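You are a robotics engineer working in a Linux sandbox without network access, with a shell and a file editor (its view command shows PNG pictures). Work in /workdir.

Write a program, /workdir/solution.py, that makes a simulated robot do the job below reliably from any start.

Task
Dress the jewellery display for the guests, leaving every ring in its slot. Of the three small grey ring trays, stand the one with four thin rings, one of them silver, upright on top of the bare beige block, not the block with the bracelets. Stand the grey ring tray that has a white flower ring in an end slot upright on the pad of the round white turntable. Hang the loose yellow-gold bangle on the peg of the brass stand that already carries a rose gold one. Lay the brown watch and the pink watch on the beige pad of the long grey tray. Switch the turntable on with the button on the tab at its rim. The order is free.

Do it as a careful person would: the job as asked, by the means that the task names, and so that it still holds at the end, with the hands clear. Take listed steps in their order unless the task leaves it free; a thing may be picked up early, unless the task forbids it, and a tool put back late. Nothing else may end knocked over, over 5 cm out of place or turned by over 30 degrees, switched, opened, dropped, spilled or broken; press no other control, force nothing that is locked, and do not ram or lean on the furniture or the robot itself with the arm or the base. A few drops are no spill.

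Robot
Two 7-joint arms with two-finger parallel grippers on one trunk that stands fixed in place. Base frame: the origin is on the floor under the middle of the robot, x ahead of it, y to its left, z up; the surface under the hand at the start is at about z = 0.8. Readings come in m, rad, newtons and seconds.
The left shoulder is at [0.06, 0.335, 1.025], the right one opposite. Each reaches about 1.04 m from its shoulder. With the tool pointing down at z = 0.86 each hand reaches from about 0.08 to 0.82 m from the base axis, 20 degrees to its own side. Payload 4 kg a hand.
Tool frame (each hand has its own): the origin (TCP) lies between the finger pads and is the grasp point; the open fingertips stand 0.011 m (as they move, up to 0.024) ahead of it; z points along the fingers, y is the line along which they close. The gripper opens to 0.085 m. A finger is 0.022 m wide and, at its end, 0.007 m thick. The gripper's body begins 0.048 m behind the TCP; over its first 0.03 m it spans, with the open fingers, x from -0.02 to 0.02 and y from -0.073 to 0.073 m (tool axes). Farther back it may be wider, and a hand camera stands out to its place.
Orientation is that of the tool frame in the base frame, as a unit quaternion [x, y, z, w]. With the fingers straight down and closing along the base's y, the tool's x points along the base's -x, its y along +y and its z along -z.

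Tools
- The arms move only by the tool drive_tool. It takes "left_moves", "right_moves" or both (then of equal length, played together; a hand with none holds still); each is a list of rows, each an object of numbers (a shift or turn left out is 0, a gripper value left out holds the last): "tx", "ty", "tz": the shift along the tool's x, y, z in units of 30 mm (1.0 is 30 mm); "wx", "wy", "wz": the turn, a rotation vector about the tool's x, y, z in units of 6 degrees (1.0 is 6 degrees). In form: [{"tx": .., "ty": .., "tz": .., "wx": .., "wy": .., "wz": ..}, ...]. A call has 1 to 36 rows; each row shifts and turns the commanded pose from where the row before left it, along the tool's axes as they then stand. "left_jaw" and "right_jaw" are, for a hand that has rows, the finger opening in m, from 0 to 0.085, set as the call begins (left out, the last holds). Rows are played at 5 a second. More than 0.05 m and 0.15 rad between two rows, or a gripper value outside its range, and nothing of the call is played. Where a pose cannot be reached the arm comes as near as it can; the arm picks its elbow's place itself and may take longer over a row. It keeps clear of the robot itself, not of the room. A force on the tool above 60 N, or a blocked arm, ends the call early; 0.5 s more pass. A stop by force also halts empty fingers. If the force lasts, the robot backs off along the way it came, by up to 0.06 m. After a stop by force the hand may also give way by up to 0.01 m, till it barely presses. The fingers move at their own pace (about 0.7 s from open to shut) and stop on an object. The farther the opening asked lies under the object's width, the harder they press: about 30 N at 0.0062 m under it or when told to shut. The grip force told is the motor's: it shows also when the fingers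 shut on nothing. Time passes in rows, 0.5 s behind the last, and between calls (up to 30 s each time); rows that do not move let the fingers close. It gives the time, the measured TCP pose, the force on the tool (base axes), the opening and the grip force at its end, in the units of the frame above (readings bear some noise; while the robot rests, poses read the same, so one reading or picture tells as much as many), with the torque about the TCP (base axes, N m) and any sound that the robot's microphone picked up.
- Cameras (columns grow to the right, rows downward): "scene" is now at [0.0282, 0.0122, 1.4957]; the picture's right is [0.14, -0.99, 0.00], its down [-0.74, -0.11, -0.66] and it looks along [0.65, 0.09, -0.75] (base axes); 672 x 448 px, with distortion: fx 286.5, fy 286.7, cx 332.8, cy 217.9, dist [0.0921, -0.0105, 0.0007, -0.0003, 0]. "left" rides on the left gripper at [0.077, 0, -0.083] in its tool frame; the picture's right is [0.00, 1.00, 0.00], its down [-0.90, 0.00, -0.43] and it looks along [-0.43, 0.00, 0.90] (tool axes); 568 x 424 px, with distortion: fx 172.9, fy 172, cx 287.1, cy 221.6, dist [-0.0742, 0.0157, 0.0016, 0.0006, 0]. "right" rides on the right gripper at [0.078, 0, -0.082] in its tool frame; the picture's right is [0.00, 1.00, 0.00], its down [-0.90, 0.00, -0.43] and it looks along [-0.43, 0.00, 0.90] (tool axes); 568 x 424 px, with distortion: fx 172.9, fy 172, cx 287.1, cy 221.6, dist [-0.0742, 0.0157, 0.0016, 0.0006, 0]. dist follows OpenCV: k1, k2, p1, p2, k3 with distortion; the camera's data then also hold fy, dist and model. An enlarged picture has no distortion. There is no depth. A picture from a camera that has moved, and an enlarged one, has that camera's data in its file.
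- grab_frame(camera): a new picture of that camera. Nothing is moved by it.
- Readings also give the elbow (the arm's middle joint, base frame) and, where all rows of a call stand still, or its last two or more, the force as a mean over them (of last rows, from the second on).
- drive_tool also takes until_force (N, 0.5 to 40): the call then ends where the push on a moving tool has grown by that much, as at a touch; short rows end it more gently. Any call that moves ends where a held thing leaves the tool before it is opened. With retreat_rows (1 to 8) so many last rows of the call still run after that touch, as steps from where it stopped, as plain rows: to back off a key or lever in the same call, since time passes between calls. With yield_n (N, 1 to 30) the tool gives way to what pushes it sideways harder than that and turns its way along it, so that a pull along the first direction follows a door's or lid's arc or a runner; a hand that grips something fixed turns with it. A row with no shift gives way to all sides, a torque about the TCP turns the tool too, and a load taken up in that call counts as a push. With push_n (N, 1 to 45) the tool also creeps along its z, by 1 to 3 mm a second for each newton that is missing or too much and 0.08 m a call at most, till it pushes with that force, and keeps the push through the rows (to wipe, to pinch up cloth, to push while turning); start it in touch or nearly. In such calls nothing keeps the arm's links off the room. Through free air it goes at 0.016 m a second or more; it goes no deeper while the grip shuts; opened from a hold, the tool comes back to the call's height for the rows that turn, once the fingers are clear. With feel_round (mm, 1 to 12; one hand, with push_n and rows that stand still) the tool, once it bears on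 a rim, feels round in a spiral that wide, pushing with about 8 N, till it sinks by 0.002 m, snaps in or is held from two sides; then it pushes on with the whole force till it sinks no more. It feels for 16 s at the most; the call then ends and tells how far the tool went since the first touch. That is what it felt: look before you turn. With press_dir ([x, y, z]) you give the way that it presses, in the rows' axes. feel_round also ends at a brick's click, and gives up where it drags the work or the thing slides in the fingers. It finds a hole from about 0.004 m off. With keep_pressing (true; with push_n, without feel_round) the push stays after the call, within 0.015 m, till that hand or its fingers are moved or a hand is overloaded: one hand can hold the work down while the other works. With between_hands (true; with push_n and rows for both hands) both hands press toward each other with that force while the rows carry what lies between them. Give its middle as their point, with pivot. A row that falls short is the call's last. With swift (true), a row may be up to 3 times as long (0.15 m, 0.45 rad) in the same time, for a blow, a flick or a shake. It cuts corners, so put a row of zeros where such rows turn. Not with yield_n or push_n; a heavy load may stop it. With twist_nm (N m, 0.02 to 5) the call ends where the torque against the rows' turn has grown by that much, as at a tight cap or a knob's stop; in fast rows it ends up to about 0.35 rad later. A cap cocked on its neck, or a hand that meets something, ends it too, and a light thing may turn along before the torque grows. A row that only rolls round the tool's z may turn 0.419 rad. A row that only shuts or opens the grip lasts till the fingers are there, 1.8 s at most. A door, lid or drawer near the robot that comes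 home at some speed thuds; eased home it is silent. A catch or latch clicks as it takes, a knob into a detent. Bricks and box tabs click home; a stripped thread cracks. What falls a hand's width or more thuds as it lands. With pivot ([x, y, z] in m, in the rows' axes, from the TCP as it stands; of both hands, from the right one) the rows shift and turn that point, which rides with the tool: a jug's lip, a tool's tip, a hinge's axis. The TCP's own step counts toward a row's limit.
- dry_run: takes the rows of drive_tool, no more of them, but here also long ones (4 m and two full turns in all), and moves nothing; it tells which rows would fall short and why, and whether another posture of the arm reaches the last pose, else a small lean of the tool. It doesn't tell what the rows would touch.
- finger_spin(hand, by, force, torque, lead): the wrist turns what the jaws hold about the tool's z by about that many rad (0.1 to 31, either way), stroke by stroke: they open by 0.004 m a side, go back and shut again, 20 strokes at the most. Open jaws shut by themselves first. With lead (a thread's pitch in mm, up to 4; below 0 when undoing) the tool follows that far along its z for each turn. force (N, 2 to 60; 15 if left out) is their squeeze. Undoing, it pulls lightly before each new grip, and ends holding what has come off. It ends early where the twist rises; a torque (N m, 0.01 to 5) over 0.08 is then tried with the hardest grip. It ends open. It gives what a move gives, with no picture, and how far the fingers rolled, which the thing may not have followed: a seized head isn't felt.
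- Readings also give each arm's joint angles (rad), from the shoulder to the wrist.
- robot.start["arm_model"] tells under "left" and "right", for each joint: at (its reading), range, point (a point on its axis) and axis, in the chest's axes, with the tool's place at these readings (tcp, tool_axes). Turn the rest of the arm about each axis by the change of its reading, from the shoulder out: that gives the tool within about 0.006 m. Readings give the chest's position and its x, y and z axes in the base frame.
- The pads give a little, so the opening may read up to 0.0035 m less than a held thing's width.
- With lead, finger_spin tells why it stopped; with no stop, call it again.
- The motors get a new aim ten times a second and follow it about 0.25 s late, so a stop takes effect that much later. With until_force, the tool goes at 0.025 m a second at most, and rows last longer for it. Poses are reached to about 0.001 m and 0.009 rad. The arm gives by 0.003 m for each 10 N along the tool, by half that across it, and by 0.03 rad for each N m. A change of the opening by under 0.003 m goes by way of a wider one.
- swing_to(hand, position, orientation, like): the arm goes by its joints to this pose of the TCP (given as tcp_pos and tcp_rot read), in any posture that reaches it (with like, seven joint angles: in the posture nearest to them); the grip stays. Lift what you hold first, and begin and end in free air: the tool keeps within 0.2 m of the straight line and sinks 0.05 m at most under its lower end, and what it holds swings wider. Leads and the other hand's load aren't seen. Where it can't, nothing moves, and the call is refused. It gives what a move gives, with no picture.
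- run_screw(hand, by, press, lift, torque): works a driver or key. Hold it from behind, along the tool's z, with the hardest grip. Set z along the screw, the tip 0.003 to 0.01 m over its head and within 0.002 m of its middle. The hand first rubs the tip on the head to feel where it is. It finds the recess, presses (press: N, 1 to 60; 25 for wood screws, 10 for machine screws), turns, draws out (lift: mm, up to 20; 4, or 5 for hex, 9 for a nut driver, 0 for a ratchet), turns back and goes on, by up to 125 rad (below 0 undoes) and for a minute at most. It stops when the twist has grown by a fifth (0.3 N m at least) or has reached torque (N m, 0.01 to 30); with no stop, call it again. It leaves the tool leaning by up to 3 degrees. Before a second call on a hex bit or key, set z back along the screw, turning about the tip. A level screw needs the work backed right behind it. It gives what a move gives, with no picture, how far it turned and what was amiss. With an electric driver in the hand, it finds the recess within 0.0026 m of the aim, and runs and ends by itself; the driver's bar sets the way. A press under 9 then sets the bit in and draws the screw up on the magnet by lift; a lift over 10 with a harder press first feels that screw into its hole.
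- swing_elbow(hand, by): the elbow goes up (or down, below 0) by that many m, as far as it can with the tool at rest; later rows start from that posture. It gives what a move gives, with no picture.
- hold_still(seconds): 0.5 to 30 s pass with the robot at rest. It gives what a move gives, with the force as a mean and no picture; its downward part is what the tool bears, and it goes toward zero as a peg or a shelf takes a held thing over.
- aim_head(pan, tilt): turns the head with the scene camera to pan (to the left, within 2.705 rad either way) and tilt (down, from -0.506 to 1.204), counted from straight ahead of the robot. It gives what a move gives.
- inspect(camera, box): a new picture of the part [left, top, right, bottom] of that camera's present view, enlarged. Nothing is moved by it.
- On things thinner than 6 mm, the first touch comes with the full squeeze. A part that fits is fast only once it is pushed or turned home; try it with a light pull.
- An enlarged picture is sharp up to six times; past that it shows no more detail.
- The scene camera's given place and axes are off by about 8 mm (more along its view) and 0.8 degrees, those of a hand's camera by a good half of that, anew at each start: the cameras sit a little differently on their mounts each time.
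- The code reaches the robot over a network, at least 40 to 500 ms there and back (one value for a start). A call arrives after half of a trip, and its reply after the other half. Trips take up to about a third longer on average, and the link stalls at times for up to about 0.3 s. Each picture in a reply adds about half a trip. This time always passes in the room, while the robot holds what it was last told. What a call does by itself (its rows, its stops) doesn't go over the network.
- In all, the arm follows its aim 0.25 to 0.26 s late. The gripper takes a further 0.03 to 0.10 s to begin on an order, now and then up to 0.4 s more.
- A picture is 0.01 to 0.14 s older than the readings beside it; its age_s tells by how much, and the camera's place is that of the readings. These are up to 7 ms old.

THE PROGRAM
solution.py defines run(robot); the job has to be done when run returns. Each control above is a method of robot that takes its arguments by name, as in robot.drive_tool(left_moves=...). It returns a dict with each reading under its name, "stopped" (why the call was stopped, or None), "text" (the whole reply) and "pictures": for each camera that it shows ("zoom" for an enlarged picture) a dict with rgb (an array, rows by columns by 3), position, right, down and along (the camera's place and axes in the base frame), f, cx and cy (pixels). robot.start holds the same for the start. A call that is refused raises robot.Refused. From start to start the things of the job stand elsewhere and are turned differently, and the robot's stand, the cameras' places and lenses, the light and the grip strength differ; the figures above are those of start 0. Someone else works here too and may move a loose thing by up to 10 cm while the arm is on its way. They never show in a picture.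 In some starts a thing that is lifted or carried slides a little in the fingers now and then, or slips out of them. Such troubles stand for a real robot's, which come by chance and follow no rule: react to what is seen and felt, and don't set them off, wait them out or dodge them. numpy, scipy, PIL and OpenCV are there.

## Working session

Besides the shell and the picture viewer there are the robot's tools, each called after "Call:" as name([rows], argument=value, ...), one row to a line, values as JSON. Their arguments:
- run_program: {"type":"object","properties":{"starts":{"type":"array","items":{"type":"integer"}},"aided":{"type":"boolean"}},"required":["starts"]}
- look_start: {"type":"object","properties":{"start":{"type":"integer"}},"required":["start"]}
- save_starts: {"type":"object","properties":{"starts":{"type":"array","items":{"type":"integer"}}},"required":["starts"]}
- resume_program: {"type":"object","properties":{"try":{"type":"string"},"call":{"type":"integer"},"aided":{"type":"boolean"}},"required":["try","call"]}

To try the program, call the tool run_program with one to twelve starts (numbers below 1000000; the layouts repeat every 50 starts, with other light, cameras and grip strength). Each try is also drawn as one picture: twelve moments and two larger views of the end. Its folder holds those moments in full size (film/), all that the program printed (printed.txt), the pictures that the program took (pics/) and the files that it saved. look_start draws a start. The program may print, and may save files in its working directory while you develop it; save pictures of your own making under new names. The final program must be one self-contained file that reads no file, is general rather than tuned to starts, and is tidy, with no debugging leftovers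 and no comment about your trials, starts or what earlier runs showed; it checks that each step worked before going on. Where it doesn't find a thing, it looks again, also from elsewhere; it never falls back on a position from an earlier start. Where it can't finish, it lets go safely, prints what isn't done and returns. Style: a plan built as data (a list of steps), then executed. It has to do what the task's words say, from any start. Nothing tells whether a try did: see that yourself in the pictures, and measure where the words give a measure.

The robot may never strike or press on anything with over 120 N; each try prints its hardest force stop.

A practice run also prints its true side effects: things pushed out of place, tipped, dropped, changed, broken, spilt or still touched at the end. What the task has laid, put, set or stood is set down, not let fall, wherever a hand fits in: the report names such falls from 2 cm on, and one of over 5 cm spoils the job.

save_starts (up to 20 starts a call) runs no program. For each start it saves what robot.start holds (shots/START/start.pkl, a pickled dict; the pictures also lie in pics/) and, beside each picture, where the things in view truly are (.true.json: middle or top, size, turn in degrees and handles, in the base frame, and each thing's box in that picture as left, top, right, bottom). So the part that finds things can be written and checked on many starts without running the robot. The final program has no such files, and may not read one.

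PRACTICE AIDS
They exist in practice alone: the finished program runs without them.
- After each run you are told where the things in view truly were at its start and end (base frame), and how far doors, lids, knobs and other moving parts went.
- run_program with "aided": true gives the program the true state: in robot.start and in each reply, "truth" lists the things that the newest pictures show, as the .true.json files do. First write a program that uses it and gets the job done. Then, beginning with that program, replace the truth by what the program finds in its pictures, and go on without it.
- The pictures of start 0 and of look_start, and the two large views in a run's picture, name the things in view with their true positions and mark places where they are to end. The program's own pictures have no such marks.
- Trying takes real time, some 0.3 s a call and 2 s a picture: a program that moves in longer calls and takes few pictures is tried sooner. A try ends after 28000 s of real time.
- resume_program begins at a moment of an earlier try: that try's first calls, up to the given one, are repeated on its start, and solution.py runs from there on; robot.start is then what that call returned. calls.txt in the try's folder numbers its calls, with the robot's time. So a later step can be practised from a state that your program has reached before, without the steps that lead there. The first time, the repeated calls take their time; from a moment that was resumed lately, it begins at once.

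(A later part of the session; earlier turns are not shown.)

View /workdir/view/end.png

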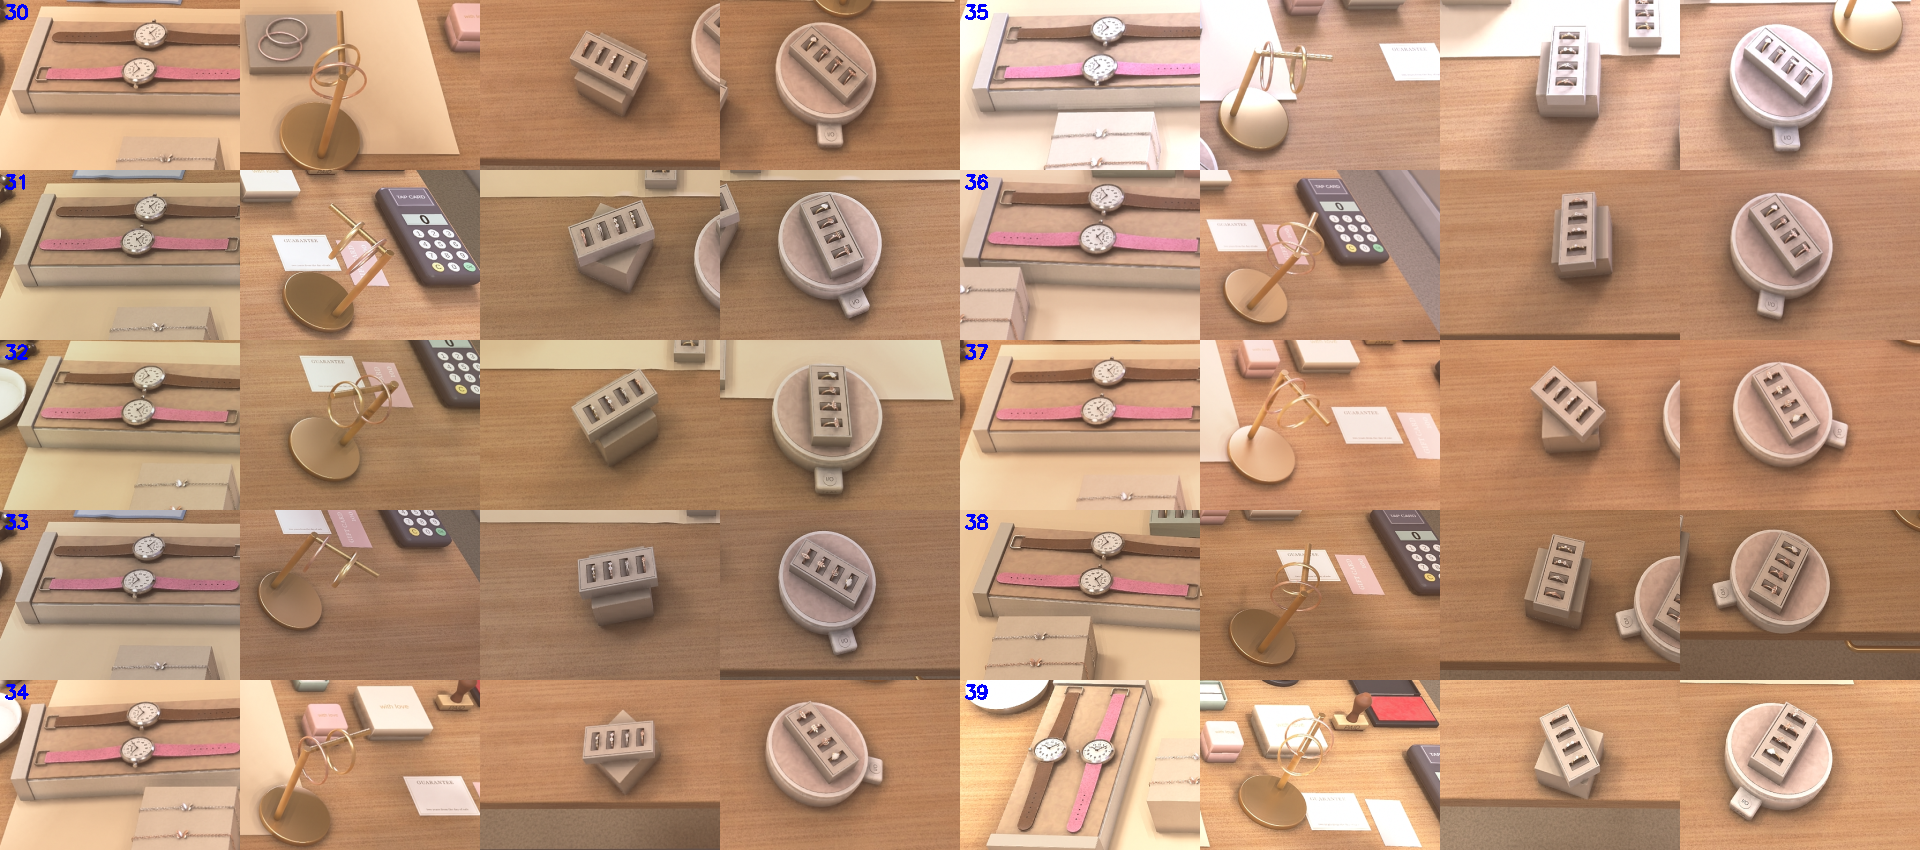

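Call:
run_program(starts=[40,41,42,43,44,45,46,47,48,49], aided=false)

```text
start 40: the program ran to its end; ended at 560 s after 268 calls; force stops 0; side effects: none; picture: runs/034_start40/film.png
truly, at the start (base frame, m): knot ring tray middle [0.594, 0.07, 0.811], turned 141.0 degrees; small block top top [0.306, 0.035, 0.852], turned 15.0 degrees; shell ring tray middle [0.714, -0.02, 0.811], turned -38.0 degrees; turntable pad top [0.36, -0.13, 0.834], turned -90.0 degrees; gold bangle middle [0.266, -0.439, 0.803], turned 45.0 degrees; bangle stand peg top [0.377, -0.3, 0.952], turned -105.0 degrees; brown watch middle [0.533, 0.411, 0.805], turned -126.0 degrees; watch tray pad top [0.813, 0.274, 0.832], turned -90.0 degrees; pink watch middle [0.312, 0.3, 0.805], turned -82.0 degrees; turntable switch middle [0.279, -0.13, 0.816], slid to -0.0 (shut 0.0, open 0.002); round rose gold bangle middle [0.406, -0.308, 0.922], turned -105.0 degrees; turntable plate middle [0.36, -0.13, 0.831], turned to 0.0 degrees (shut 0.0, open 360.0); display turntable middle [0.348, -0.13, 0.813], turned -90.0 degrees; small display block middle [0.306, 0.035, 0.826], turned 13.0 degrees; brass bangle stand middle [0.389, -0.304, 0.877], turned -105.0 degrees; bracelet display block middle [0.618, 0.218, 0.827], turned -90.0 degrees
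truly, at the end (base frame, m): knot ring tray middle [0.308, 0.036, 0.863], turned 103.0 degrees; small block top top [0.306, 0.035, 0.852], turned 15.0 degrees; shell ring tray middle [0.362, -0.128, 0.845], turned 87.0 degrees; turntable pad top [0.36, -0.13, 0.834], turned -3.0 degrees; gold bangle middle [0.377, -0.301, 0.923], turned -121.0 degrees; bangle stand peg top [0.377, -0.3, 0.952], turned -105.0 degrees; brown watch middle [0.84, 0.276, 0.837], turned -90.0 degrees; watch tray pad top [0.813, 0.274, 0.832], turned -90.0 degrees; pink watch middle [0.778, 0.274, 0.837], turned -90.0 degrees; turntable switch middle [0.279, -0.13, 0.816], slid to -0.0 (shut 0.0, open 0.002); round rose gold bangle middle [0.406, -0.308, 0.922], turned -105.0 degrees; terminal clear key middle [0.501, -0.726, 0.827], slid to -0.0 (shut 0.0, open 0.002); terminal seven key middle [0.522, -0.726, 0.827], slid to -0.0 (shut 0.0, open 0.002); terminal zero key middle [0.501, -0.75, 0.827], slid to -0.0 (shut 0.0, open 0.002); pink gift card middle [0.53, -0.635, 0.8], turned -2.0 degrees; terminal eight key middle [0.522, -0.75, 0.827], slid to -0.0 (shut 0.0, open 0.002)
truly, parts that move: turntable switch slides from 0 (shut) to 2 (open) mm: -0 at the start, -0 to 1 on the way, -0 at the end; turntable plate turns from 0 (shut) to 360 (open) degrees: 0 at the start, -0.1 to 298.4 on the way, 298.4 at the end; terminal clear key slides from 0 (shut) to 2 (open) mm: -0 at the start, -0 to -0 on the way, -0 at the end; terminal seven key slides from 0 (shut) to 2 (open) mm: -0 at the start, -0 to -0 on the way, -0 at the end; terminal zero key slides from 0 (shut) to 2 (open) mm: -0 at the start, -0 to -0 on the way, -0 at the end; cleaning drawer slides from 0 (shut) to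 280 (open) mm: 0 at the start, 0 to 0 on the way, 0 at the end; pink ring box lid turns from 0 (shut) to 100 (open) degrees: -0 at the start, -0 to -0 on the way, -0 at the end; terminal eight key slides from 0 (shut) to 2 (open) mm: -0 at the start, -0 to -0 on the way, -0 at the end

start 41: the program ran to its end; ended at 530 s after 268 calls; force stops 0; side effects: none; picture: runs/034_start41/film.png
truly, at the start (base frame, m): knot ring tray middle [0.392, 0.086, 0.811], turned -58.0 degrees; small block top top [0.423, -0.021, 0.852], turned 21.0 degrees; shell ring tray middle [0.515, 0.175, 0.811], turned -5.0 degrees; turntable pad top [0.308, -0.184, 0.834], turned -89.0 degrees; gold bangle middle [0.292, -0.541, 0.803], turned 68.0 degrees; bangle stand peg top [0.45, -0.216, 0.952], turned -158.0 degrees; brown watch middle [0.558, 0.401, 0.805], turned 81.0 degrees; watch tray pad top [0.813, 0.224, 0.832], turned -90.0 degrees; pink watch middle [0.287, 0.396, 0.805], turned 68.0 degrees; turntable switch middle [0.227, -0.186, 0.816], slid to -0.0 (shut 0.0, open 0.002); round rose gold bangle middle [0.462, -0.245, 0.922], turned -159.0 degrees; brass bangle stand middle [0.456, -0.228, 0.878], turned -158.0 degrees; small display block middle [0.423, -0.021, 0.826], turned 18.0 degrees; turntable plate middle [0.308, -0.184, 0.831], turned to 0.0 degrees (shut 0.0, open 360.0); wreath ring tray middle [0.545, -0.075, 0.811], turned -91.0 degrees; display turntable middle [0.296, -0.184, 0.813], turned -89.0 degrees
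truly, at the end (base frame, m): knot ring tray middle [0.421, -0.023, 0.863], turned -71.0 degrees; small block top top [0.423, -0.021, 0.852], turned 21.0 degrees; shell ring tray middle [0.311, -0.183, 0.845], turned 94.0 degrees; turntable pad top [0.308, -0.184, 0.834], turned 6.0 degrees; gold bangle middle [0.447, -0.207, 0.924], turned 69.0 degrees; bangle stand peg top [0.45, -0.216, 0.952], turned -158.0 degrees; brown watch middle [0.84, 0.221, 0.837], turned 89.0 degrees; watch tray pad top [0.813, 0.224, 0.832], turned -90.0 degrees; pink watch middle [0.78, 0.224, 0.837], turned 89.0 degrees; turntable switch middle [0.227, -0.186, 0.816], slid to -0.0 (shut 0.0, open 0.002); guarantee card middle [0.55, -0.602, 0.8], turned -90.0 degrees; green ring dish middle [0.55, 0.64, 0.809], turned -90.0 degrees; terminal clear key middle [0.501, -0.776, 0.827], slid to -0.0 (shut 0.0, open 0.002); pink gift card middle [0.53, -0.685, 0.8], turned -2.0 degrees; scale tare key middle [0.498, 0.764, 0.819], slid to -0.0 (shut 0.0, open 0.002); terminal seven key middle [0.522, -0.776, 0.827], slid to -0.0 (shut 0.0, open 0.002)
truly, parts that move: turntable switch slides from 0 (shut) to 2 (open) mm: -0 at the start, -0 to 0.9 on the way, -0 at the end; turntable plate turns from 0 (shut) to 360 (open) degrees: 0 at the start, 0 to 310.6 on the way, 310.6 at the end; terminal clear key slides from 0 (shut) to 2 (open) mm: -0 at the start, -0 to -0 on the way, -0 at the end; scale tare key slides from 0 (shut) to 2 (open) mm: -0 at the start, -0 to -0 on the way, -0 at the end; terminal seven key slides from 0 (shut) to 2 (open) mm: -0 at the start, -0 to -0 on the way, -0 at the end; cleaning drawer slides from 0 (shut) to 280 (open) mm: 0 at the start, 0 to 0 on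 the way, 0 at the end; pink ring box lid turns from 0 (shut) to 100 (open) degrees: -0 at the start, -0 to -0 on the way, -0 at the end; packing drawer slides from 0 (shut) to 280 (open) mm: 0 at the start, 0 to 0 on the way, 0 at the end

start 42: the program ran to its end; ended at 558 s after 270 calls; force stops 0; side effects: none; picture: runs/034_start42/film.png
truly, at the start (base frame, m): knot ring tray middle [0.548, 0.069, 0.811], turned -94.0 degrees; small block top top [0.43, 0.032, 0.852], turned 109.0 degrees; shell ring tray middle [0.742, -0.031, 0.811], turned -128.0 degrees; turntable pad top [0.314, -0.194, 0.834], turned -114.0 degrees; gold bangle middle [0.275, -0.363, 0.803], turned 67.0 degrees; bangle stand peg top [0.486, -0.522, 0.952], turned -10.0 degrees; brown watch middle [0.436, 0.333, 0.805], turned 98.0 degrees; watch tray pad top [0.813, 0.224, 0.832], turned -90.0 degrees; pink watch middle [0.282, 0.195, 0.805], turned -54.0 degrees; turntable switch middle [0.24, -0.161, 0.816], slid to -0.0 (shut 0.0, open 0.002); round rose gold bangle middle [0.491, -0.492, 0.922], turned -10.0 degrees; small display block middle [0.43, 0.032, 0.826], turned 106.0 degrees; brass bangle stand middle [0.488, -0.509, 0.877], turned -10.0 degrees; pink ring box lid middle [0.67, -0.45, 0.836], turned to -0.0 degrees (shut 0.0, open 100.0); silver butterfly bracelet chain middle [0.636, 0.131, 0.846]; bracelet display block middle [0.618, 0.168, 0.827], turned -90.0 degrees
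truly, at the end (base frame, m): knot ring tray middle [0.428, 0.032, 0.863], turned -119.0 degrees; small block top top [0.43, 0.032, 0.852], turned 109.0 degrees; shell ring tray middle [0.312, -0.194, 0.845], turned -45.0 degrees; turntable pad top [0.314, -0.194, 0.834], turned -45.0 degrees; gold bangle middle [0.484, -0.529, 0.923], turned -116.0 degrees; bangle stand peg top [0.486, -0.522, 0.952], turned -10.0 degrees; brown watch middle [0.836, 0.224, 0.837], turned -90.0 degrees; watch tray pad top [0.813, 0.224, 0.832], turned -90.0 degrees; pink watch middle [0.777, 0.22, 0.837], turned 90.0 degrees; turntable switch middle [0.24, -0.161, 0.816], slid to -0.0 (shut 0.0, open 0.002); round rose gold bangle middle [0.491, -0.492, 0.922], turned -10.0 degrees; brass bangle stand middle [0.488, -0.509, 0.877], turned -10.0 degrees; green ring dish middle [0.55, 0.64, 0.809], turned -90.0 degrees; scale tare key middle [0.498, 0.764, 0.819], slid to -0.0 (shut 0.0, open 0.002); guarantee card middle [0.55, -0.602, 0.8], turned -90.0 degrees; terminal clear key middle [0.501, -0.776, 0.827], slid to -0.0 (shut 0.0, open 0.002)
truly, parts that move: turntable switch slides from 0 (shut) to 2 (open) mm: -0 at the start, -0 to 0.8 on the way, -0 at the end; pink ring box lid turns from 0 (shut) to 100 (open) degrees: -0 at the start, -0 to -0 on the way, -0 at the end; turntable plate turns from 0 (shut) to 360 (open) degrees: 0 at the start, 0 to 298.4 on the way, 298.4 at the end; cleaning drawer slides from 0 (shut) to 280 (open) mm: 0 at the start, 0 to 0 on the way, 0 at the end; packing drawer slides from 0 (shut) to 280 (open) mm: 0 at the start, 0 to 0 on the way, 0 at the end; terminal clear key slides from 0 (shut) to 2 (open) mm: -0 at the start, -0 to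 -0 on the way, -0 at the end; scale tare key slides from 0 (shut) to 2 (open) mm: -0 at the start, -0 to -0 on the way, -0 at the end; terminal seven key slides from 0 (shut) to 2 (open) mm: -0 at the start, -0 to -0 on the way, -0 at the end

start 43: the program ran to its end; ended at 542 s after 270 calls; force stops 0; side effects: none; picture: runs/034_start43/film.png
truly, at the start (base frame, m): knot ring tray middle [0.682, 0.044, 0.811], turned 127.0 degrees; small block top top [0.279, 0.077, 0.852], turned -48.0 degrees; shell ring tray middle [0.74, -0.097, 0.811], turned -178.0 degrees; turntable pad top [0.396, -0.147, 0.834], turned -110.0 degrees; gold bangle middle [0.3, -0.304, 0.803], turned -179.0 degrees; bangle stand peg top [0.359, -0.398, 0.952], turned 179.0 degrees; brown watch middle [0.396, 0.121, 0.805], turned -90.0 degrees; watch tray pad top [0.865, 0.279, 0.832], turned -87.0 degrees; pink watch middle [0.398, 0.418, 0.805], turned 46.0 degrees; turntable switch middle [0.32, -0.12, 0.816], slid to -0.0 (shut 0.0, open 0.002); rose gold butterfly bracelet chain middle [0.599, 0.18, 0.844]; small display block middle [0.279, 0.077, 0.826], turned -51.0 degrees; wreath ring tray middle [0.545, -0.025, 0.811], turned -91.0 degrees; silver butterfly bracelet chain middle [0.636, 0.181, 0.846]; bracelet display block middle [0.618, 0.218, 0.827], turned -90.0 degrees; turntable plate middle [0.396, -0.147, 0.831], turned to 0.0 degrees (shut 0.0, open 360.0)
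truly, at the end (base frame, m): knot ring tray middle [0.281, 0.077, 0.863], turned 84.0 degrees; small block top top [0.279, 0.077, 0.852], turned -48.0 degrees; shell ring tray middle [0.394, -0.147, 0.845], turned -109.0 degrees; turntable pad top [0.396, -0.147, 0.834], turned -65.0 degrees; gold bangle middle [0.359, -0.39, 0.928], turned 0.0 degrees; bangle stand peg top [0.359, -0.398, 0.952], turned 179.0 degrees; brown watch middle [0.897, 0.279, 0.837], turned 93.0 degrees; watch tray pad top [0.865, 0.279, 0.832], turned -87.0 degrees; pink watch middle [0.836, 0.276, 0.837], turned 93.0 degrees; turntable switch middle [0.32, -0.12, 0.816], slid to -0.0 (shut 0.0, open 0.002); round rose gold bangle middle [0.359, -0.428, 0.922], turned 179.0 degrees; brass bangle stand middle [0.359, -0.411, 0.877], turned 179.0 degrees; terminal clear key middle [0.501, -0.726, 0.827], slid to -0.0 (shut 0.0, open 0.002); terminal zero key middle [0.501, -0.75, 0.827], slid to -0.0 (shut 0.0, open 0.002); terminal seven key middle [0.522, -0.726, 0.827], slid to -0.0 (shut 0.0, open 0.002); pink gift card middle [0.53, -0.635, 0.8], turned -2.0 degrees
truly, parts that move: turntable switch slides from 0 (shut) to 2 (open) mm: -0 at the start, -0 to 1 on the way, -0 at the end; turntable plate turns from 0 (shut) to 360 (open) degrees: 0 at the start, -0.1 to 278.2 on the way, 278.2 at the end; terminal clear key slides from 0 (shut) to 2 (open) mm: -0 at the start, -0 to -0 on the way, -0 at the end; terminal zero key slides from 0 (shut) to 2 (open) mm: -0 at the start, -0 to -0 on the way, -0 at the end; terminal seven key slides from 0 (shut) to 2 (open) mm: -0 at the start, -0 to -0 on the way, -0 at the end; cleaning drawer slides from 0 (shut) to 280 (open) mm: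 0 at the start, 0 to 0 on the way, 0 at the end; pink ring box lid turns from 0 (shut) to 100 (open) degrees: -0 at the start, -0 to -0 on the way, -0 at the end; packing drawer slides from 0 (shut) to 280 (open) mm: 0 at the start, 0 to 0 on the way, 0 at the end

start 44: the program ran to its end; ended at 519 s after 266 calls; force stops 0; side effects: none; picture: runs/034_start44/film.png
truly, at the start (base frame, m): knot ring tray middle [0.535, 0.1, 0.811], turned -74.0 degrees; small block top top [0.272, 0.106, 0.852], turned 59.0 degrees; shell ring tray middle [0.685, 0.057, 0.811], turned 81.0 degrees; turntable pad top [0.463, -0.166, 0.835], turned -15.0 degrees; gold bangle middle [0.559, -0.367, 0.803], turned 101.0 degrees; bangle stand peg top [0.369, -0.474, 0.952], turned -6.0 degrees; brown watch middle [0.311, 0.275, 0.805], turned 4.0 degrees; watch tray pad top [0.825, 0.341, 0.832], turned 95.0 degrees; pink watch middle [0.313, 0.473, 0.805], turned 76.0 degrees; turntable switch middle [0.442, -0.244, 0.816], slid to -0.0 (shut 0.0, open 0.002); turntable plate middle [0.463, -0.166, 0.832], turned to -0.0 degrees (shut 0.0, open 360.0); display turntable middle [0.46, -0.178, 0.814], turned -15.0 degrees; round rose gold bangle middle [0.372, -0.444, 0.922], turned -6.0 degrees; pink ring box lid middle [0.67, -0.35, 0.836], turned to -0.0 degrees (shut 0.0, open 100.0); wreath ring tray middle [0.545, 0.025, 0.811], turned -91.0 degrees; rose gold butterfly bracelet chain middle [0.599, 0.23, 0.844]
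truly, at the end (base frame, m): knot ring tray middle [0.271, 0.108, 0.863], turned -124.0 degrees; small block top top [0.272, 0.106, 0.852], turned 59.0 degrees; shell ring tray middle [0.463, -0.164, 0.846], turned -146.0 degrees; turntable pad top [0.463, -0.166, 0.835], turned 78.0 degrees; gold bangle middle [0.367, -0.481, 0.928], turned -7.0 degrees; bangle stand peg top [0.369, -0.474, 0.952], turned -6.0 degrees; brown watch middle [0.854, 0.34, 0.837], turned 95.0 degrees; watch tray pad top [0.825, 0.341, 0.832], turned 95.0 degrees; pink watch middle [0.795, 0.339, 0.837], turned 96.0 degrees; turntable switch middle [0.442, -0.244, 0.816], slid to -0.0 (shut 0.0, open 0.002); round rose gold bangle middle [0.372, -0.444, 0.922], turned -6.0 degrees; brass bangle stand middle [0.37, -0.461, 0.877], turned -6.0 degrees; terminal clear key middle [0.501, -0.676, 0.827], slid to -0.0 (shut 0.0, open 0.002); terminal zero key middle [0.501, -0.7, 0.827], slid to -0.0 (shut 0.0, open 0.002); terminal seven key middle [0.522, -0.676, 0.827], slid to -0.0 (shut 0.0, open 0.002); terminal enter key middle [0.501, -0.724, 0.827], slid to -0.0 (shut 0.0, open 0.002)
truly, parts that move: turntable switch slides from 0 (shut) to 2 (open) mm: -0 at the start, -0 to 0.9 on the way, -0 at the end; turntable plate turns from 0 (shut) to 360 (open) degrees: -0 at the start, -0.7 to 285.5 on the way, 285.5 at the end; pink ring box lid turns from 0 (shut) to 100 (open) degrees: -0 at the start, -0 to -0 on the way, -0 at the end; terminal clear key slides from 0 (shut) to 2 (open) mm: -0 at the start, -0 to -0 on the way, -0 at the end; terminal zero key slides from 0 (shut) to 2 (open) mm: -0 at the start, -0 to -0 on the way, -0 at the end; terminal seven key slides from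 0 (shut) to 2 (open) mm: -0 at the start, -0 to -0 on the way, -0 at the end; terminal enter key slides from 0 (shut) to 2 (open) mm: -0 at the start, -0 to -0 on the way, -0 at the end; cleaning drawer slides from 0 (shut) to 280 (open) mm: 0 at the start, 0 to 0 on the way, 0 at the end

start 45: the program ran to its end; ended at 524 s after 265 calls; force stops 0; side effects: none; picture: runs/034_start45/film.png
truly, at the start (base frame, m): knot ring tray middle [0.567, 0.017, 0.811], turned 82.0 degrees; small block top top [0.399, 0.024, 0.852], turned -82.0 degrees; shell ring tray middle [0.668, -0.048, 0.811], turned 169.0 degrees; turntable pad top [0.335, -0.168, 0.834], turned -139.0 degrees; gold bangle middle [0.351, -0.401, 0.803], turned 25.0 degrees; bangle stand peg top [0.356, -0.517, 0.952], turned 134.0 degrees; brown watch middle [0.405, 0.346, 0.805], turned -92.0 degrees; watch tray pad top [0.813, 0.224, 0.832], turned -90.0 degrees; pink watch middle [0.296, 0.296, 0.805], turned -67.0 degrees; turntable switch middle [0.282, -0.107, 0.816], slid to -0.0 (shut 0.0, open 0.002); small display block middle [0.399, 0.024, 0.826], turned -85.0 degrees; round rose gold bangle middle [0.334, -0.538, 0.922], turned 134.0 degrees; rose gold butterfly bracelet chain middle [0.599, 0.13, 0.844]; turntable plate middle [0.335, -0.168, 0.831], turned to 0.0 degrees (shut 0.0, open 360.0); bracelet display block middle [0.618, 0.168, 0.827], turned -90.0 degrees; display turntable middle [0.327, -0.159, 0.813], turned -139.0 degrees
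truly, at the end (base frame, m): knot ring tray middle [0.4, 0.023, 0.863], turned 50.0 degrees; small block top top [0.399, 0.024, 0.852], turned -82.0 degrees; shell ring tray middle [0.334, -0.17, 0.845], turned 24.0 degrees; turntable pad top [0.335, -0.168, 0.834], turned 24.0 degrees; gold bangle middle [0.363, -0.51, 0.923], turned -163.0 degrees; bangle stand peg top [0.356, -0.517, 0.952], turned 134.0 degrees; brown watch middle [0.841, 0.221, 0.837], turned -90.0 degrees; watch tray pad top [0.813, 0.224, 0.832], turned -90.0 degrees; pink watch middle [0.778, 0.221, 0.837], turned 90.0 degrees; turntable switch middle [0.281, -0.107, 0.816], slid to -0.0 (shut 0.0, open 0.002); round rose gold bangle middle [0.334, -0.538, 0.922], turned 134.0 degrees; brass bangle stand middle [0.347, -0.525, 0.877], turned 134.0 degrees; dull gold band middle [0.535, 0.655, 0.805], turned -80.0 degrees; green ring dish middle [0.55, 0.64, 0.809], turned -90.0 degrees; scale tare key middle [0.498, 0.764, 0.819], slid to -0.0 (shut 0.0, open 0.002); guarantee card middle [0.55, -0.602, 0.8], turned -90.0 degrees
truly, parts that move: turntable switch slides from 0 (shut) to 2 (open) mm: -0 at the start, -0 to 0.9 on the way, -0 at the end; turntable plate turns from 0 (shut) to 360 (open) degrees: 0 at the start, 0 to 410.8 on the way, 410.8 at the end; pink ring box lid turns from 0 (shut) to 100 (open) degrees: -0 at the start, -0 to -0 on the way, -0 at the end; scale tare key slides from 0 (shut) to 2 (open) mm: -0 at the start, -0 to -0 on the way, -0 at the end; cleaning drawer slides from 0 (shut) to 280 (open) mm: 0 at the start, 0 to 0 on the way, 0 at the end; packing drawer slides from 0 (shut) to 280 (open) mm: 0 at the start, 0 to 0 on the way, 0 at the end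; terminal clear key slides from 0 (shut) to 2 (open) mm: -0 at the start, -0 to -0 on the way, -0 at the end

start 46: the program ran to its end; ended at 506 s after 275 calls; force stops 0; side effects: none; picture: runs/034_start46/film.png
truly, at the start (base frame, m): knot ring tray middle [0.475, 0.278, 0.811], turned -25.0 degrees; small block top top [0.252, 0.038, 0.852], turned 72.0 degrees; shell ring tray middle [0.521, 0.082, 0.811], turned -123.0 degrees; turntable pad top [0.322, -0.147, 0.834], turned -146.0 degrees; gold bangle middle [0.428, -0.342, 0.803], turned -81.0 degrees; bangle stand peg top [0.361, -0.486, 0.952], turned -116.0 degrees; brown watch middle [0.415, 0.48, 0.805], turned -67.0 degrees; watch tray pad top [0.813, 0.274, 0.832], turned -90.0 degrees; pink watch middle [0.31, 0.35, 0.805], turned -87.0 degrees; turntable switch middle [0.277, -0.08, 0.816], slid to -0.0 (shut 0.0, open 0.002); turntable plate middle [0.322, -0.147, 0.831], turned to 0.0 degrees (shut 0.0, open 360.0); display turntable middle [0.315, -0.137, 0.813], turned -146.0 degrees; bracelet display block middle [0.618, 0.218, 0.827], turned -90.0 degrees; round rose gold bangle middle [0.388, -0.499, 0.922], turned -116.0 degrees; small display block middle [0.252, 0.038, 0.826], turned 70.0 degrees; wreath ring tray middle [0.545, -0.025, 0.811], turned -91.0 degrees
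truly, at the end (base frame, m): knot ring tray middle [0.252, 0.037, 0.863], turned -65.0 degrees; small block top top [0.252, 0.038, 0.852], turned 72.0 degrees; shell ring tray middle [0.321, -0.149, 0.845], turned 24.0 degrees; turntable pad top [0.322, -0.147, 0.834], turned -21.0 degrees; gold bangle middle [0.371, -0.49, 0.922], turned -94.0 degrees; bangle stand peg top [0.361, -0.486, 0.952], turned -116.0 degrees; brown watch middle [0.84, 0.275, 0.837], turned -90.0 degrees; watch tray pad top [0.813, 0.274, 0.832], turned -90.0 degrees; pink watch middle [0.78, 0.274, 0.837], turned -89.0 degrees; turntable switch middle [0.277, -0.08, 0.816], slid to -0.0 (shut 0.0, open 0.002); round rose gold bangle middle [0.388, -0.499, 0.922], turned -117.0 degrees; brass bangle stand middle [0.372, -0.492, 0.877], turned -116.0 degrees; terminal clear key middle [0.501, -0.726, 0.827], slid to -0.0 (shut 0.0, open 0.002); terminal zero key middle [0.501, -0.75, 0.827], slid to -0.0 (shut 0.0, open 0.002); terminal seven key middle [0.522, -0.726, 0.827], slid to -0.0 (shut 0.0, open 0.002); pink gift card middle [0.53, -0.635, 0.8], turned -2.0 degrees
truly, parts that move: turntable switch slides from 0 (shut) to 2 (open) mm: -0 at the start, -0 to 0.9 on the way, -0 at the end; turntable plate turns from 0 (shut) to 360 (open) degrees: 0 at the start, -0.2 to 375 on the way, 375 at the end; terminal clear key slides from 0 (shut) to 2 (open) mm: -0 at the start, -0 to -0 on the way, -0 at the end; terminal zero key slides from 0 (shut) to 2 (open) mm: -0 at the start, -0 to -0 on the way, -0 at the end; terminal seven key slides from 0 (shut) to 2 (open) mm: -0 at the start, -0 to -0 on the way, -0 at the end; cleaning drawer slides from 0 (shut) to 280 (open) mm: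 0 at the start, 0 to 0 on the way, 0 at the end; pink ring box lid turns from 0 (shut) to 100 (open) degrees: -0 at the start, -0 to -0 on the way, -0 at the end; packing drawer slides from 0 (shut) to 280 (open) mm: 0 at the start, 0 to 0 on the way, 0 at the end

start 47: the program ran to its end; ended at 675 s after 298 calls; force stops 0; side effects: none; picture: runs/034_start47/film.png
truly, at the start (base frame, m): knot ring tray middle [0.501, 0.332, 0.811], turned -93.0 degrees; small block top top [0.312, 0.103, 0.852], turned -91.0 degrees; shell ring tray middle [0.69, 0.102, 0.811], turned 175.0 degrees; turntable pad top [0.392, -0.186, 0.834], turned -85.0 degrees; gold bangle middle [0.331, -0.415, 0.803], turned -59.0 degrees; bangle stand peg top [0.567, -0.392, 0.952], turned 119.0 degrees; brown watch middle [0.254, 0.44, 0.805], turned 76.0 degrees; watch tray pad top [0.807, 0.337, 0.832], turned -91.0 degrees; pink watch middle [0.346, 0.373, 0.805], turned -90.0 degrees; turntable switch middle [0.311, -0.194, 0.816], slid to -0.0 (shut 0.0, open 0.002); turntable plate middle [0.392, -0.186, 0.831], turned to 0.0 degrees (shut 0.0, open 360.0); small display block middle [0.312, 0.103, 0.826], turned -94.0 degrees; display turntable middle [0.38, -0.187, 0.813], turned -85.0 degrees; wreath ring tray middle [0.545, 0.025, 0.811], turned -91.0 degrees; round rose gold bangle middle [0.54, -0.407, 0.922], turned 119.0 degrees; bracelet display block middle [0.618, 0.268, 0.827], turned -90.0 degrees
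truly, at the end (base frame, m): knot ring tray middle [0.311, 0.103, 0.863], turned -139.0 degrees; small block top top [0.312, 0.103, 0.852], turned -91.0 degrees; shell ring tray middle [0.392, -0.186, 0.845], turned -70.0 degrees; turntable pad top [0.392, -0.186, 0.834], turned 66.0 degrees; gold bangle middle [0.556, -0.399, 0.922], turned 121.0 degrees; bangle stand peg top [0.567, -0.392, 0.952], turned 119.0 degrees; brown watch middle [0.835, 0.335, 0.837], turned 88.0 degrees; watch tray pad top [0.807, 0.337, 0.832], turned -91.0 degrees; pink watch middle [0.775, 0.337, 0.837], turned -91.0 degrees; turntable switch middle [0.311, -0.194, 0.816], slid to -0.0 (shut 0.0, open 0.002); round rose gold bangle middle [0.54, -0.407, 0.922], turned 118.0 degrees; terminal clear key middle [0.501, -0.676, 0.827], slid to -0.0 (shut 0.0, open 0.002); terminal zero key middle [0.501, -0.7, 0.827], slid to -0.0 (shut 0.0, open 0.002); terminal seven key middle [0.522, -0.676, 0.827], slid to -0.0 (shut 0.0, open 0.002); terminal enter key middle [0.501, -0.724, 0.827], slid to -0.0 (shut 0.0, open 0.002); terminal eight key middle [0.522, -0.7, 0.827], slid to -0.0 (shut 0.0, open 0.002)
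truly, parts that move: turntable switch slides from 0 (shut) to 2 (open) mm: -0 at the start, -0 to 0.9 on the way, -0 at the end; turntable plate turns from 0 (shut) to 360 (open) degrees: 0 at the start, 0 to 362.9 on the way, 362.9 at the end; terminal clear key slides from 0 (shut) to 2 (open) mm: -0 at the start, -0 to -0 on the way, -0 at the end; terminal zero key slides from 0 (shut) to 2 (open) mm: -0 at the start, -0 to -0 on the way, -0 at the end; terminal seven key slides from 0 (shut) to 2 (open) mm: -0 at the start, -0 to -0 on the way, -0 at the end; terminal enter key slides from 0 (shut) to 2 (open) mm: -0 at the start, -0 to -0 on the way, -0 at the end; terminal eight key slides from 0 (shut) to 2 (open) mm: -0 at the start, -0 to -0 on the way, -0 at the end; pink ring box lid turns from 0 (shut) to 100 (open) degrees: -0 at the start, -0 to -0 on the way, -0 at the end
Trouble with 'lay the pink watch': the pink watch has slipped out of the fingers.

start 48: the program ran to its end; ended at 501 s after 269 calls; force stops 0; side effects: none; picture: runs/034_start48/film.png
truly, at the start (base frame, m): knot ring tray middle [0.463, 0.179, 0.811], turned -52.0 degrees; small block top top [0.462, 0.064, 0.852], turned 180.0 degrees; shell ring tray middle [0.78, -0.034, 0.811], turned 2.0 degrees; turntable pad top [0.403, -0.168, 0.834], turned -42.0 degrees; gold bangle middle [0.296, -0.475, 0.803], turned -29.0 degrees; bangle stand peg top [0.417, -0.444, 0.952], turned -155.0 degrees; brown watch middle [0.541, 0.439, 0.805], turned -83.0 degrees; watch tray pad top [0.863, 0.224, 0.832], turned -90.0 degrees; pink watch middle [0.293, 0.108, 0.805], turned 102.0 degrees; turntable switch middle [0.349, -0.228, 0.816], slid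 to -0.0 (shut 0.0, open 0.002); turntable plate middle [0.403, -0.168, 0.831], turned to 0.0 degrees (shut 0.0, open 360.0); round rose gold bangle middle [0.43, -0.471, 0.922], turned -155.0 degrees; display turntable middle [0.395, -0.177, 0.813], turned -42.0 degrees; rose gold knot ring middle [0.435, 0.158, 0.819], turned -52.0 degrees; silver knot ring middle [0.451, 0.171, 0.819], turned -53.0 degrees; brass bangle stand middle [0.423, -0.455, 0.877], turned -155.0 degrees
truly, at the end (base frame, m): knot ring tray middle [0.462, 0.063, 0.863], turned -48.0 degrees; small block top top [0.462, 0.064, 0.852], turned 180.0 degrees; shell ring tray middle [0.404, -0.168, 0.845], turned 9.0 degrees; turntable pad top [0.403, -0.168, 0.834], turned 8.0 degrees; gold bangle middle [0.413, -0.435, 0.928], turned 25.0 degrees; bangle stand peg top [0.417, -0.444, 0.952], turned -155.0 degrees; brown watch middle [0.882, 0.223, 0.837], turned -90.0 degrees; watch tray pad top [0.863, 0.224, 0.832], turned -90.0 degrees; pink watch middle [0.825, 0.223, 0.837], turned -91.0 degrees; turntable switch middle [0.349, -0.228, 0.816], slid to -0.0 (shut 0.0, open 0.002); round rose gold bangle middle [0.43, -0.471, 0.922], turned -155.0 degrees; brass bangle stand middle [0.423, -0.455, 0.877], turned -155.0 degrees; terminal clear key middle [0.551, -0.776, 0.827], slid to -0.0 (shut 0.0, open 0.002); guarantee card middle [0.6, -0.602, 0.8], turned -90.0 degrees; pink gift card middle [0.58, -0.685, 0.8], turned -2.0 degrees; green ring dish middle [0.6, 0.64, 0.809], turned -90.0 degrees
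truly, parts that move: turntable switch slides from 0 (shut) to 2 (open) mm: -0 at the start, -0 to 0.9 on the way, -0 at the end; turntable plate turns from 0 (shut) to 360 (open) degrees: 0 at the start, 0 to 257.9 on the way, 257.9 at the end; scale tare key slides from 0 (shut) to 2 (open) mm: -0 at the start, -0 to -0 on the way, -0 at the end; terminal clear key slides from 0 (shut) to 2 (open) mm: -0 at the start, -0 to -0 on the way, -0 at the end; pink ring box lid turns from 0 (shut) to 100 (open) degrees: -0 at the start, -0 to -0 on the way, -0 at the end; packing drawer slides from 0 (shut) to 280 (open) mm: 0 at the start, 0 to 0 on the way, 0 at the end; cleaning drawer slides from 0 (shut) to 280 (open) mm: 0 at the start, 0 to 0 on the way, 0 at the end

start 49: the program ran to its end; ended at 520 s after 269 calls; force stops 0; side effects: none; picture: runs/034_start49/film.png
truly, at the start (base frame, m): knot ring tray middle [0.683, 0.022, 0.811], turned -170.0 degrees; small block top top [0.484, 0.033, 0.852], turned 98.0 degrees; shell ring tray middle [0.84, -0.046, 0.811], turned 5.0 degrees; turntable pad top [0.344, -0.267, 0.834], turned -110.0 degrees; gold bangle middle [0.4, -0.509, 0.803], turned -128.0 degrees; bangle stand peg top [0.549, -0.344, 0.953], turned -93.0 degrees; brown watch middle [0.509, 0.255, 0.805], turned -114.0 degrees; watch tray pad top [0.863, 0.224, 0.832], turned -90.0 degrees; pink watch middle [0.369, 0.151, 0.805], turned -84.0 degrees; turntable switch middle [0.268, -0.239, 0.816], slid to -0.0 (shut 0.0, open 0.002); small display block middle [0.484, 0.033, 0.826], turned 96.0 degrees; round rose gold bangle middle [0.579, -0.346, 0.922], turned -94.0 degrees; turntable plate middle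 [0.344, -0.267, 0.831], turned to 0.0 degrees (shut 0.0, open 360.0); rose gold butterfly bracelet chain middle [0.649, 0.13, 0.844]; display turntable middle [0.333, -0.263, 0.813], turned -110.0 degrees; wreath ring tray middle [0.595, -0.075, 0.811], turned -91.0 degrees
truly, at the end (base frame, m): knot ring tray middle [0.485, 0.033, 0.863], turned -174.0 degrees; small block top top [0.484, 0.033, 0.852], turned 98.0 degrees; shell ring tray middle [0.343, -0.267, 0.845], turned -42.0 degrees; turntable pad top [0.344, -0.267, 0.834], turned -87.0 degrees; gold bangle middle [0.538, -0.342, 0.924], turned -41.0 degrees; bangle stand peg top [0.549, -0.344, 0.953], turned -93.0 degrees; brown watch middle [0.892, 0.219, 0.837], turned -91.0 degrees; watch tray pad top [0.863, 0.224, 0.832], turned -90.0 degrees; pink watch middle [0.833, 0.222, 0.837], turned 90.0 degrees; turntable switch middle [0.268, -0.239, 0.816], slid to -0.0 (shut 0.0, open 0.002); rose gold marquise ring middle [0.32, -0.292, 0.854], turned -41.0 degrees; round rose gold bangle middle [0.579, -0.346, 0.922], turned -94.0 degrees; pearl sprig ring middle [0.335, -0.275, 0.854], turned -42.0 degrees; rose gold spiral ring middle [0.349, -0.26, 0.853], turned -42.0 degrees; terminal clear key middle [0.551, -0.776, 0.827], slid to -0.0 (shut 0.0, open 0.002); guarantee card middle [0.6, -0.602, 0.8], turned -90.0 degrees
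truly, parts that move: turntable switch slides from 0 (shut) to 2 (open) mm: -0 at the start, -0 to 1 on the way, -0 at the end; turntable plate turns from 0 (shut) to 360 (open) degrees: 0 at the start, -2.5 to 259.6 on the way, 259.6 at the end; scale tare key slides from 0 (shut) to 2 (open) mm: -0 at the start, -0 to -0 on the way, -0 at the end; terminal clear key slides from 0 (shut) to 2 (open) mm: -0 at the start, -0 to -0 on the way, -0 at the end; cleaning drawer slides from 0 (shut) to 280 (open) mm: 0 at the start, 0 to 0 on the way, 0 at the end; pink ring box lid turns from 0 (shut) to 100 (open) degrees: -0 at the start, -0 to -0 on the way, -0 at the end; packing drawer slides from 0 (shut) to 280 (open) mm: 0 at the start, 0 to 0 on the way, 0 at the end
```

```bash
cd /workdir && cmp solution.py old/clean_v2.py && echo same && wc -l solution.py && ls runs | grep 034 && ls runs/034_start47 runs/034_start47/pics | head -100
```

```text
same
1730 solution.py
034_start40
034_start41
034_start42
034_start43
034_start44
034_start45
034_start46
034_start47
034_start48
034_start49
runs/034_start47:
calls.txt
film
film.png
pics
printed.txt
solution.py

runs/034_start47/pics:
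000_left.json
000_left.png
000_right.json
000_right.png
000_scene.json
000_scene.png
008_left.json
008_left.png
011_left.json
011_left.png
014_left.json
014_left.png
016_left.json
016_left.png
022_right.json
022_right.png
024_right.json
024_right.png
027_right.json
027_right.png
029_right.json
029_right.png
035_scene.json
035_scene.png
036_zoom.json
036_zoom.png
037_zoom.json
037_zoom.png
038_zoom.json
038_zoom.png
039_zoom.json
039_zoom.png
040_zoom.json
040_zoom.png
041_zoom.json
041_zoom.png
042_zoom.json
042_zoom.png
044_zoom.json
044_zoom.png
045_zoom.json
045_zoom.png
046_zoom.json
046_zoom.png
047_zoom.json
047_zoom.png
048_zoom.json
048_zoom.png
053_left.json
053_left.png
054_zoom.json
054_zoom.png
058_left.json
058_left.png
059_zoom.json
059_zoom.png
063_left.json
063_left.png
064_zoom.json
064_zoom.png
068_zoom.json
068_zoom.png
069_zoom.json
069_zoom.png
073_left.json
073_left.png
077_left.json
077_left.png
082_left.json
082_left.png
094_left.json
094_left.png
108_zoom.json
108_zoom.png
109_zoom.json
109_zoom.png
111_zoom.json
111_zoom.png
114_left.json
114_left.png
119_left.json
119_left.png
123_left.json
123_left.png
129_left.json
129_left.png
133_left.json
133_left.png
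138_left.json
138_left.png
155_zoom.json
```

```bash
cd /workdir && python3 - <<'E'
from glob import glob
from PIL import Image, ImageDraw
rows=[]
for s in range(40,50):
    z=sorted(glob(f'runs/034_start{s}/pics/*_zoom.png'))[-11:]
    rows.append([z[3],z[5],z[7],z[9]])
W,H=330,240
for part in (0,1):
    im=Image.new('RGB',(W*4,H*5))
    for r,row in enumerate(rows[part*5:part*5+5]):
        for c,p in enumerate(row):
            t=Image.open(p).convert('RGB'); t.thumbnail((W,H))
            im.paste(t,(c*W,r*H))
        ImageDraw.Draw(im).text((4,r*H+4),str(40+part*5+r),fill=(255,0,0))
    im.save(f'view/end034_{part}.png')
E
```

```text
(no output)
```

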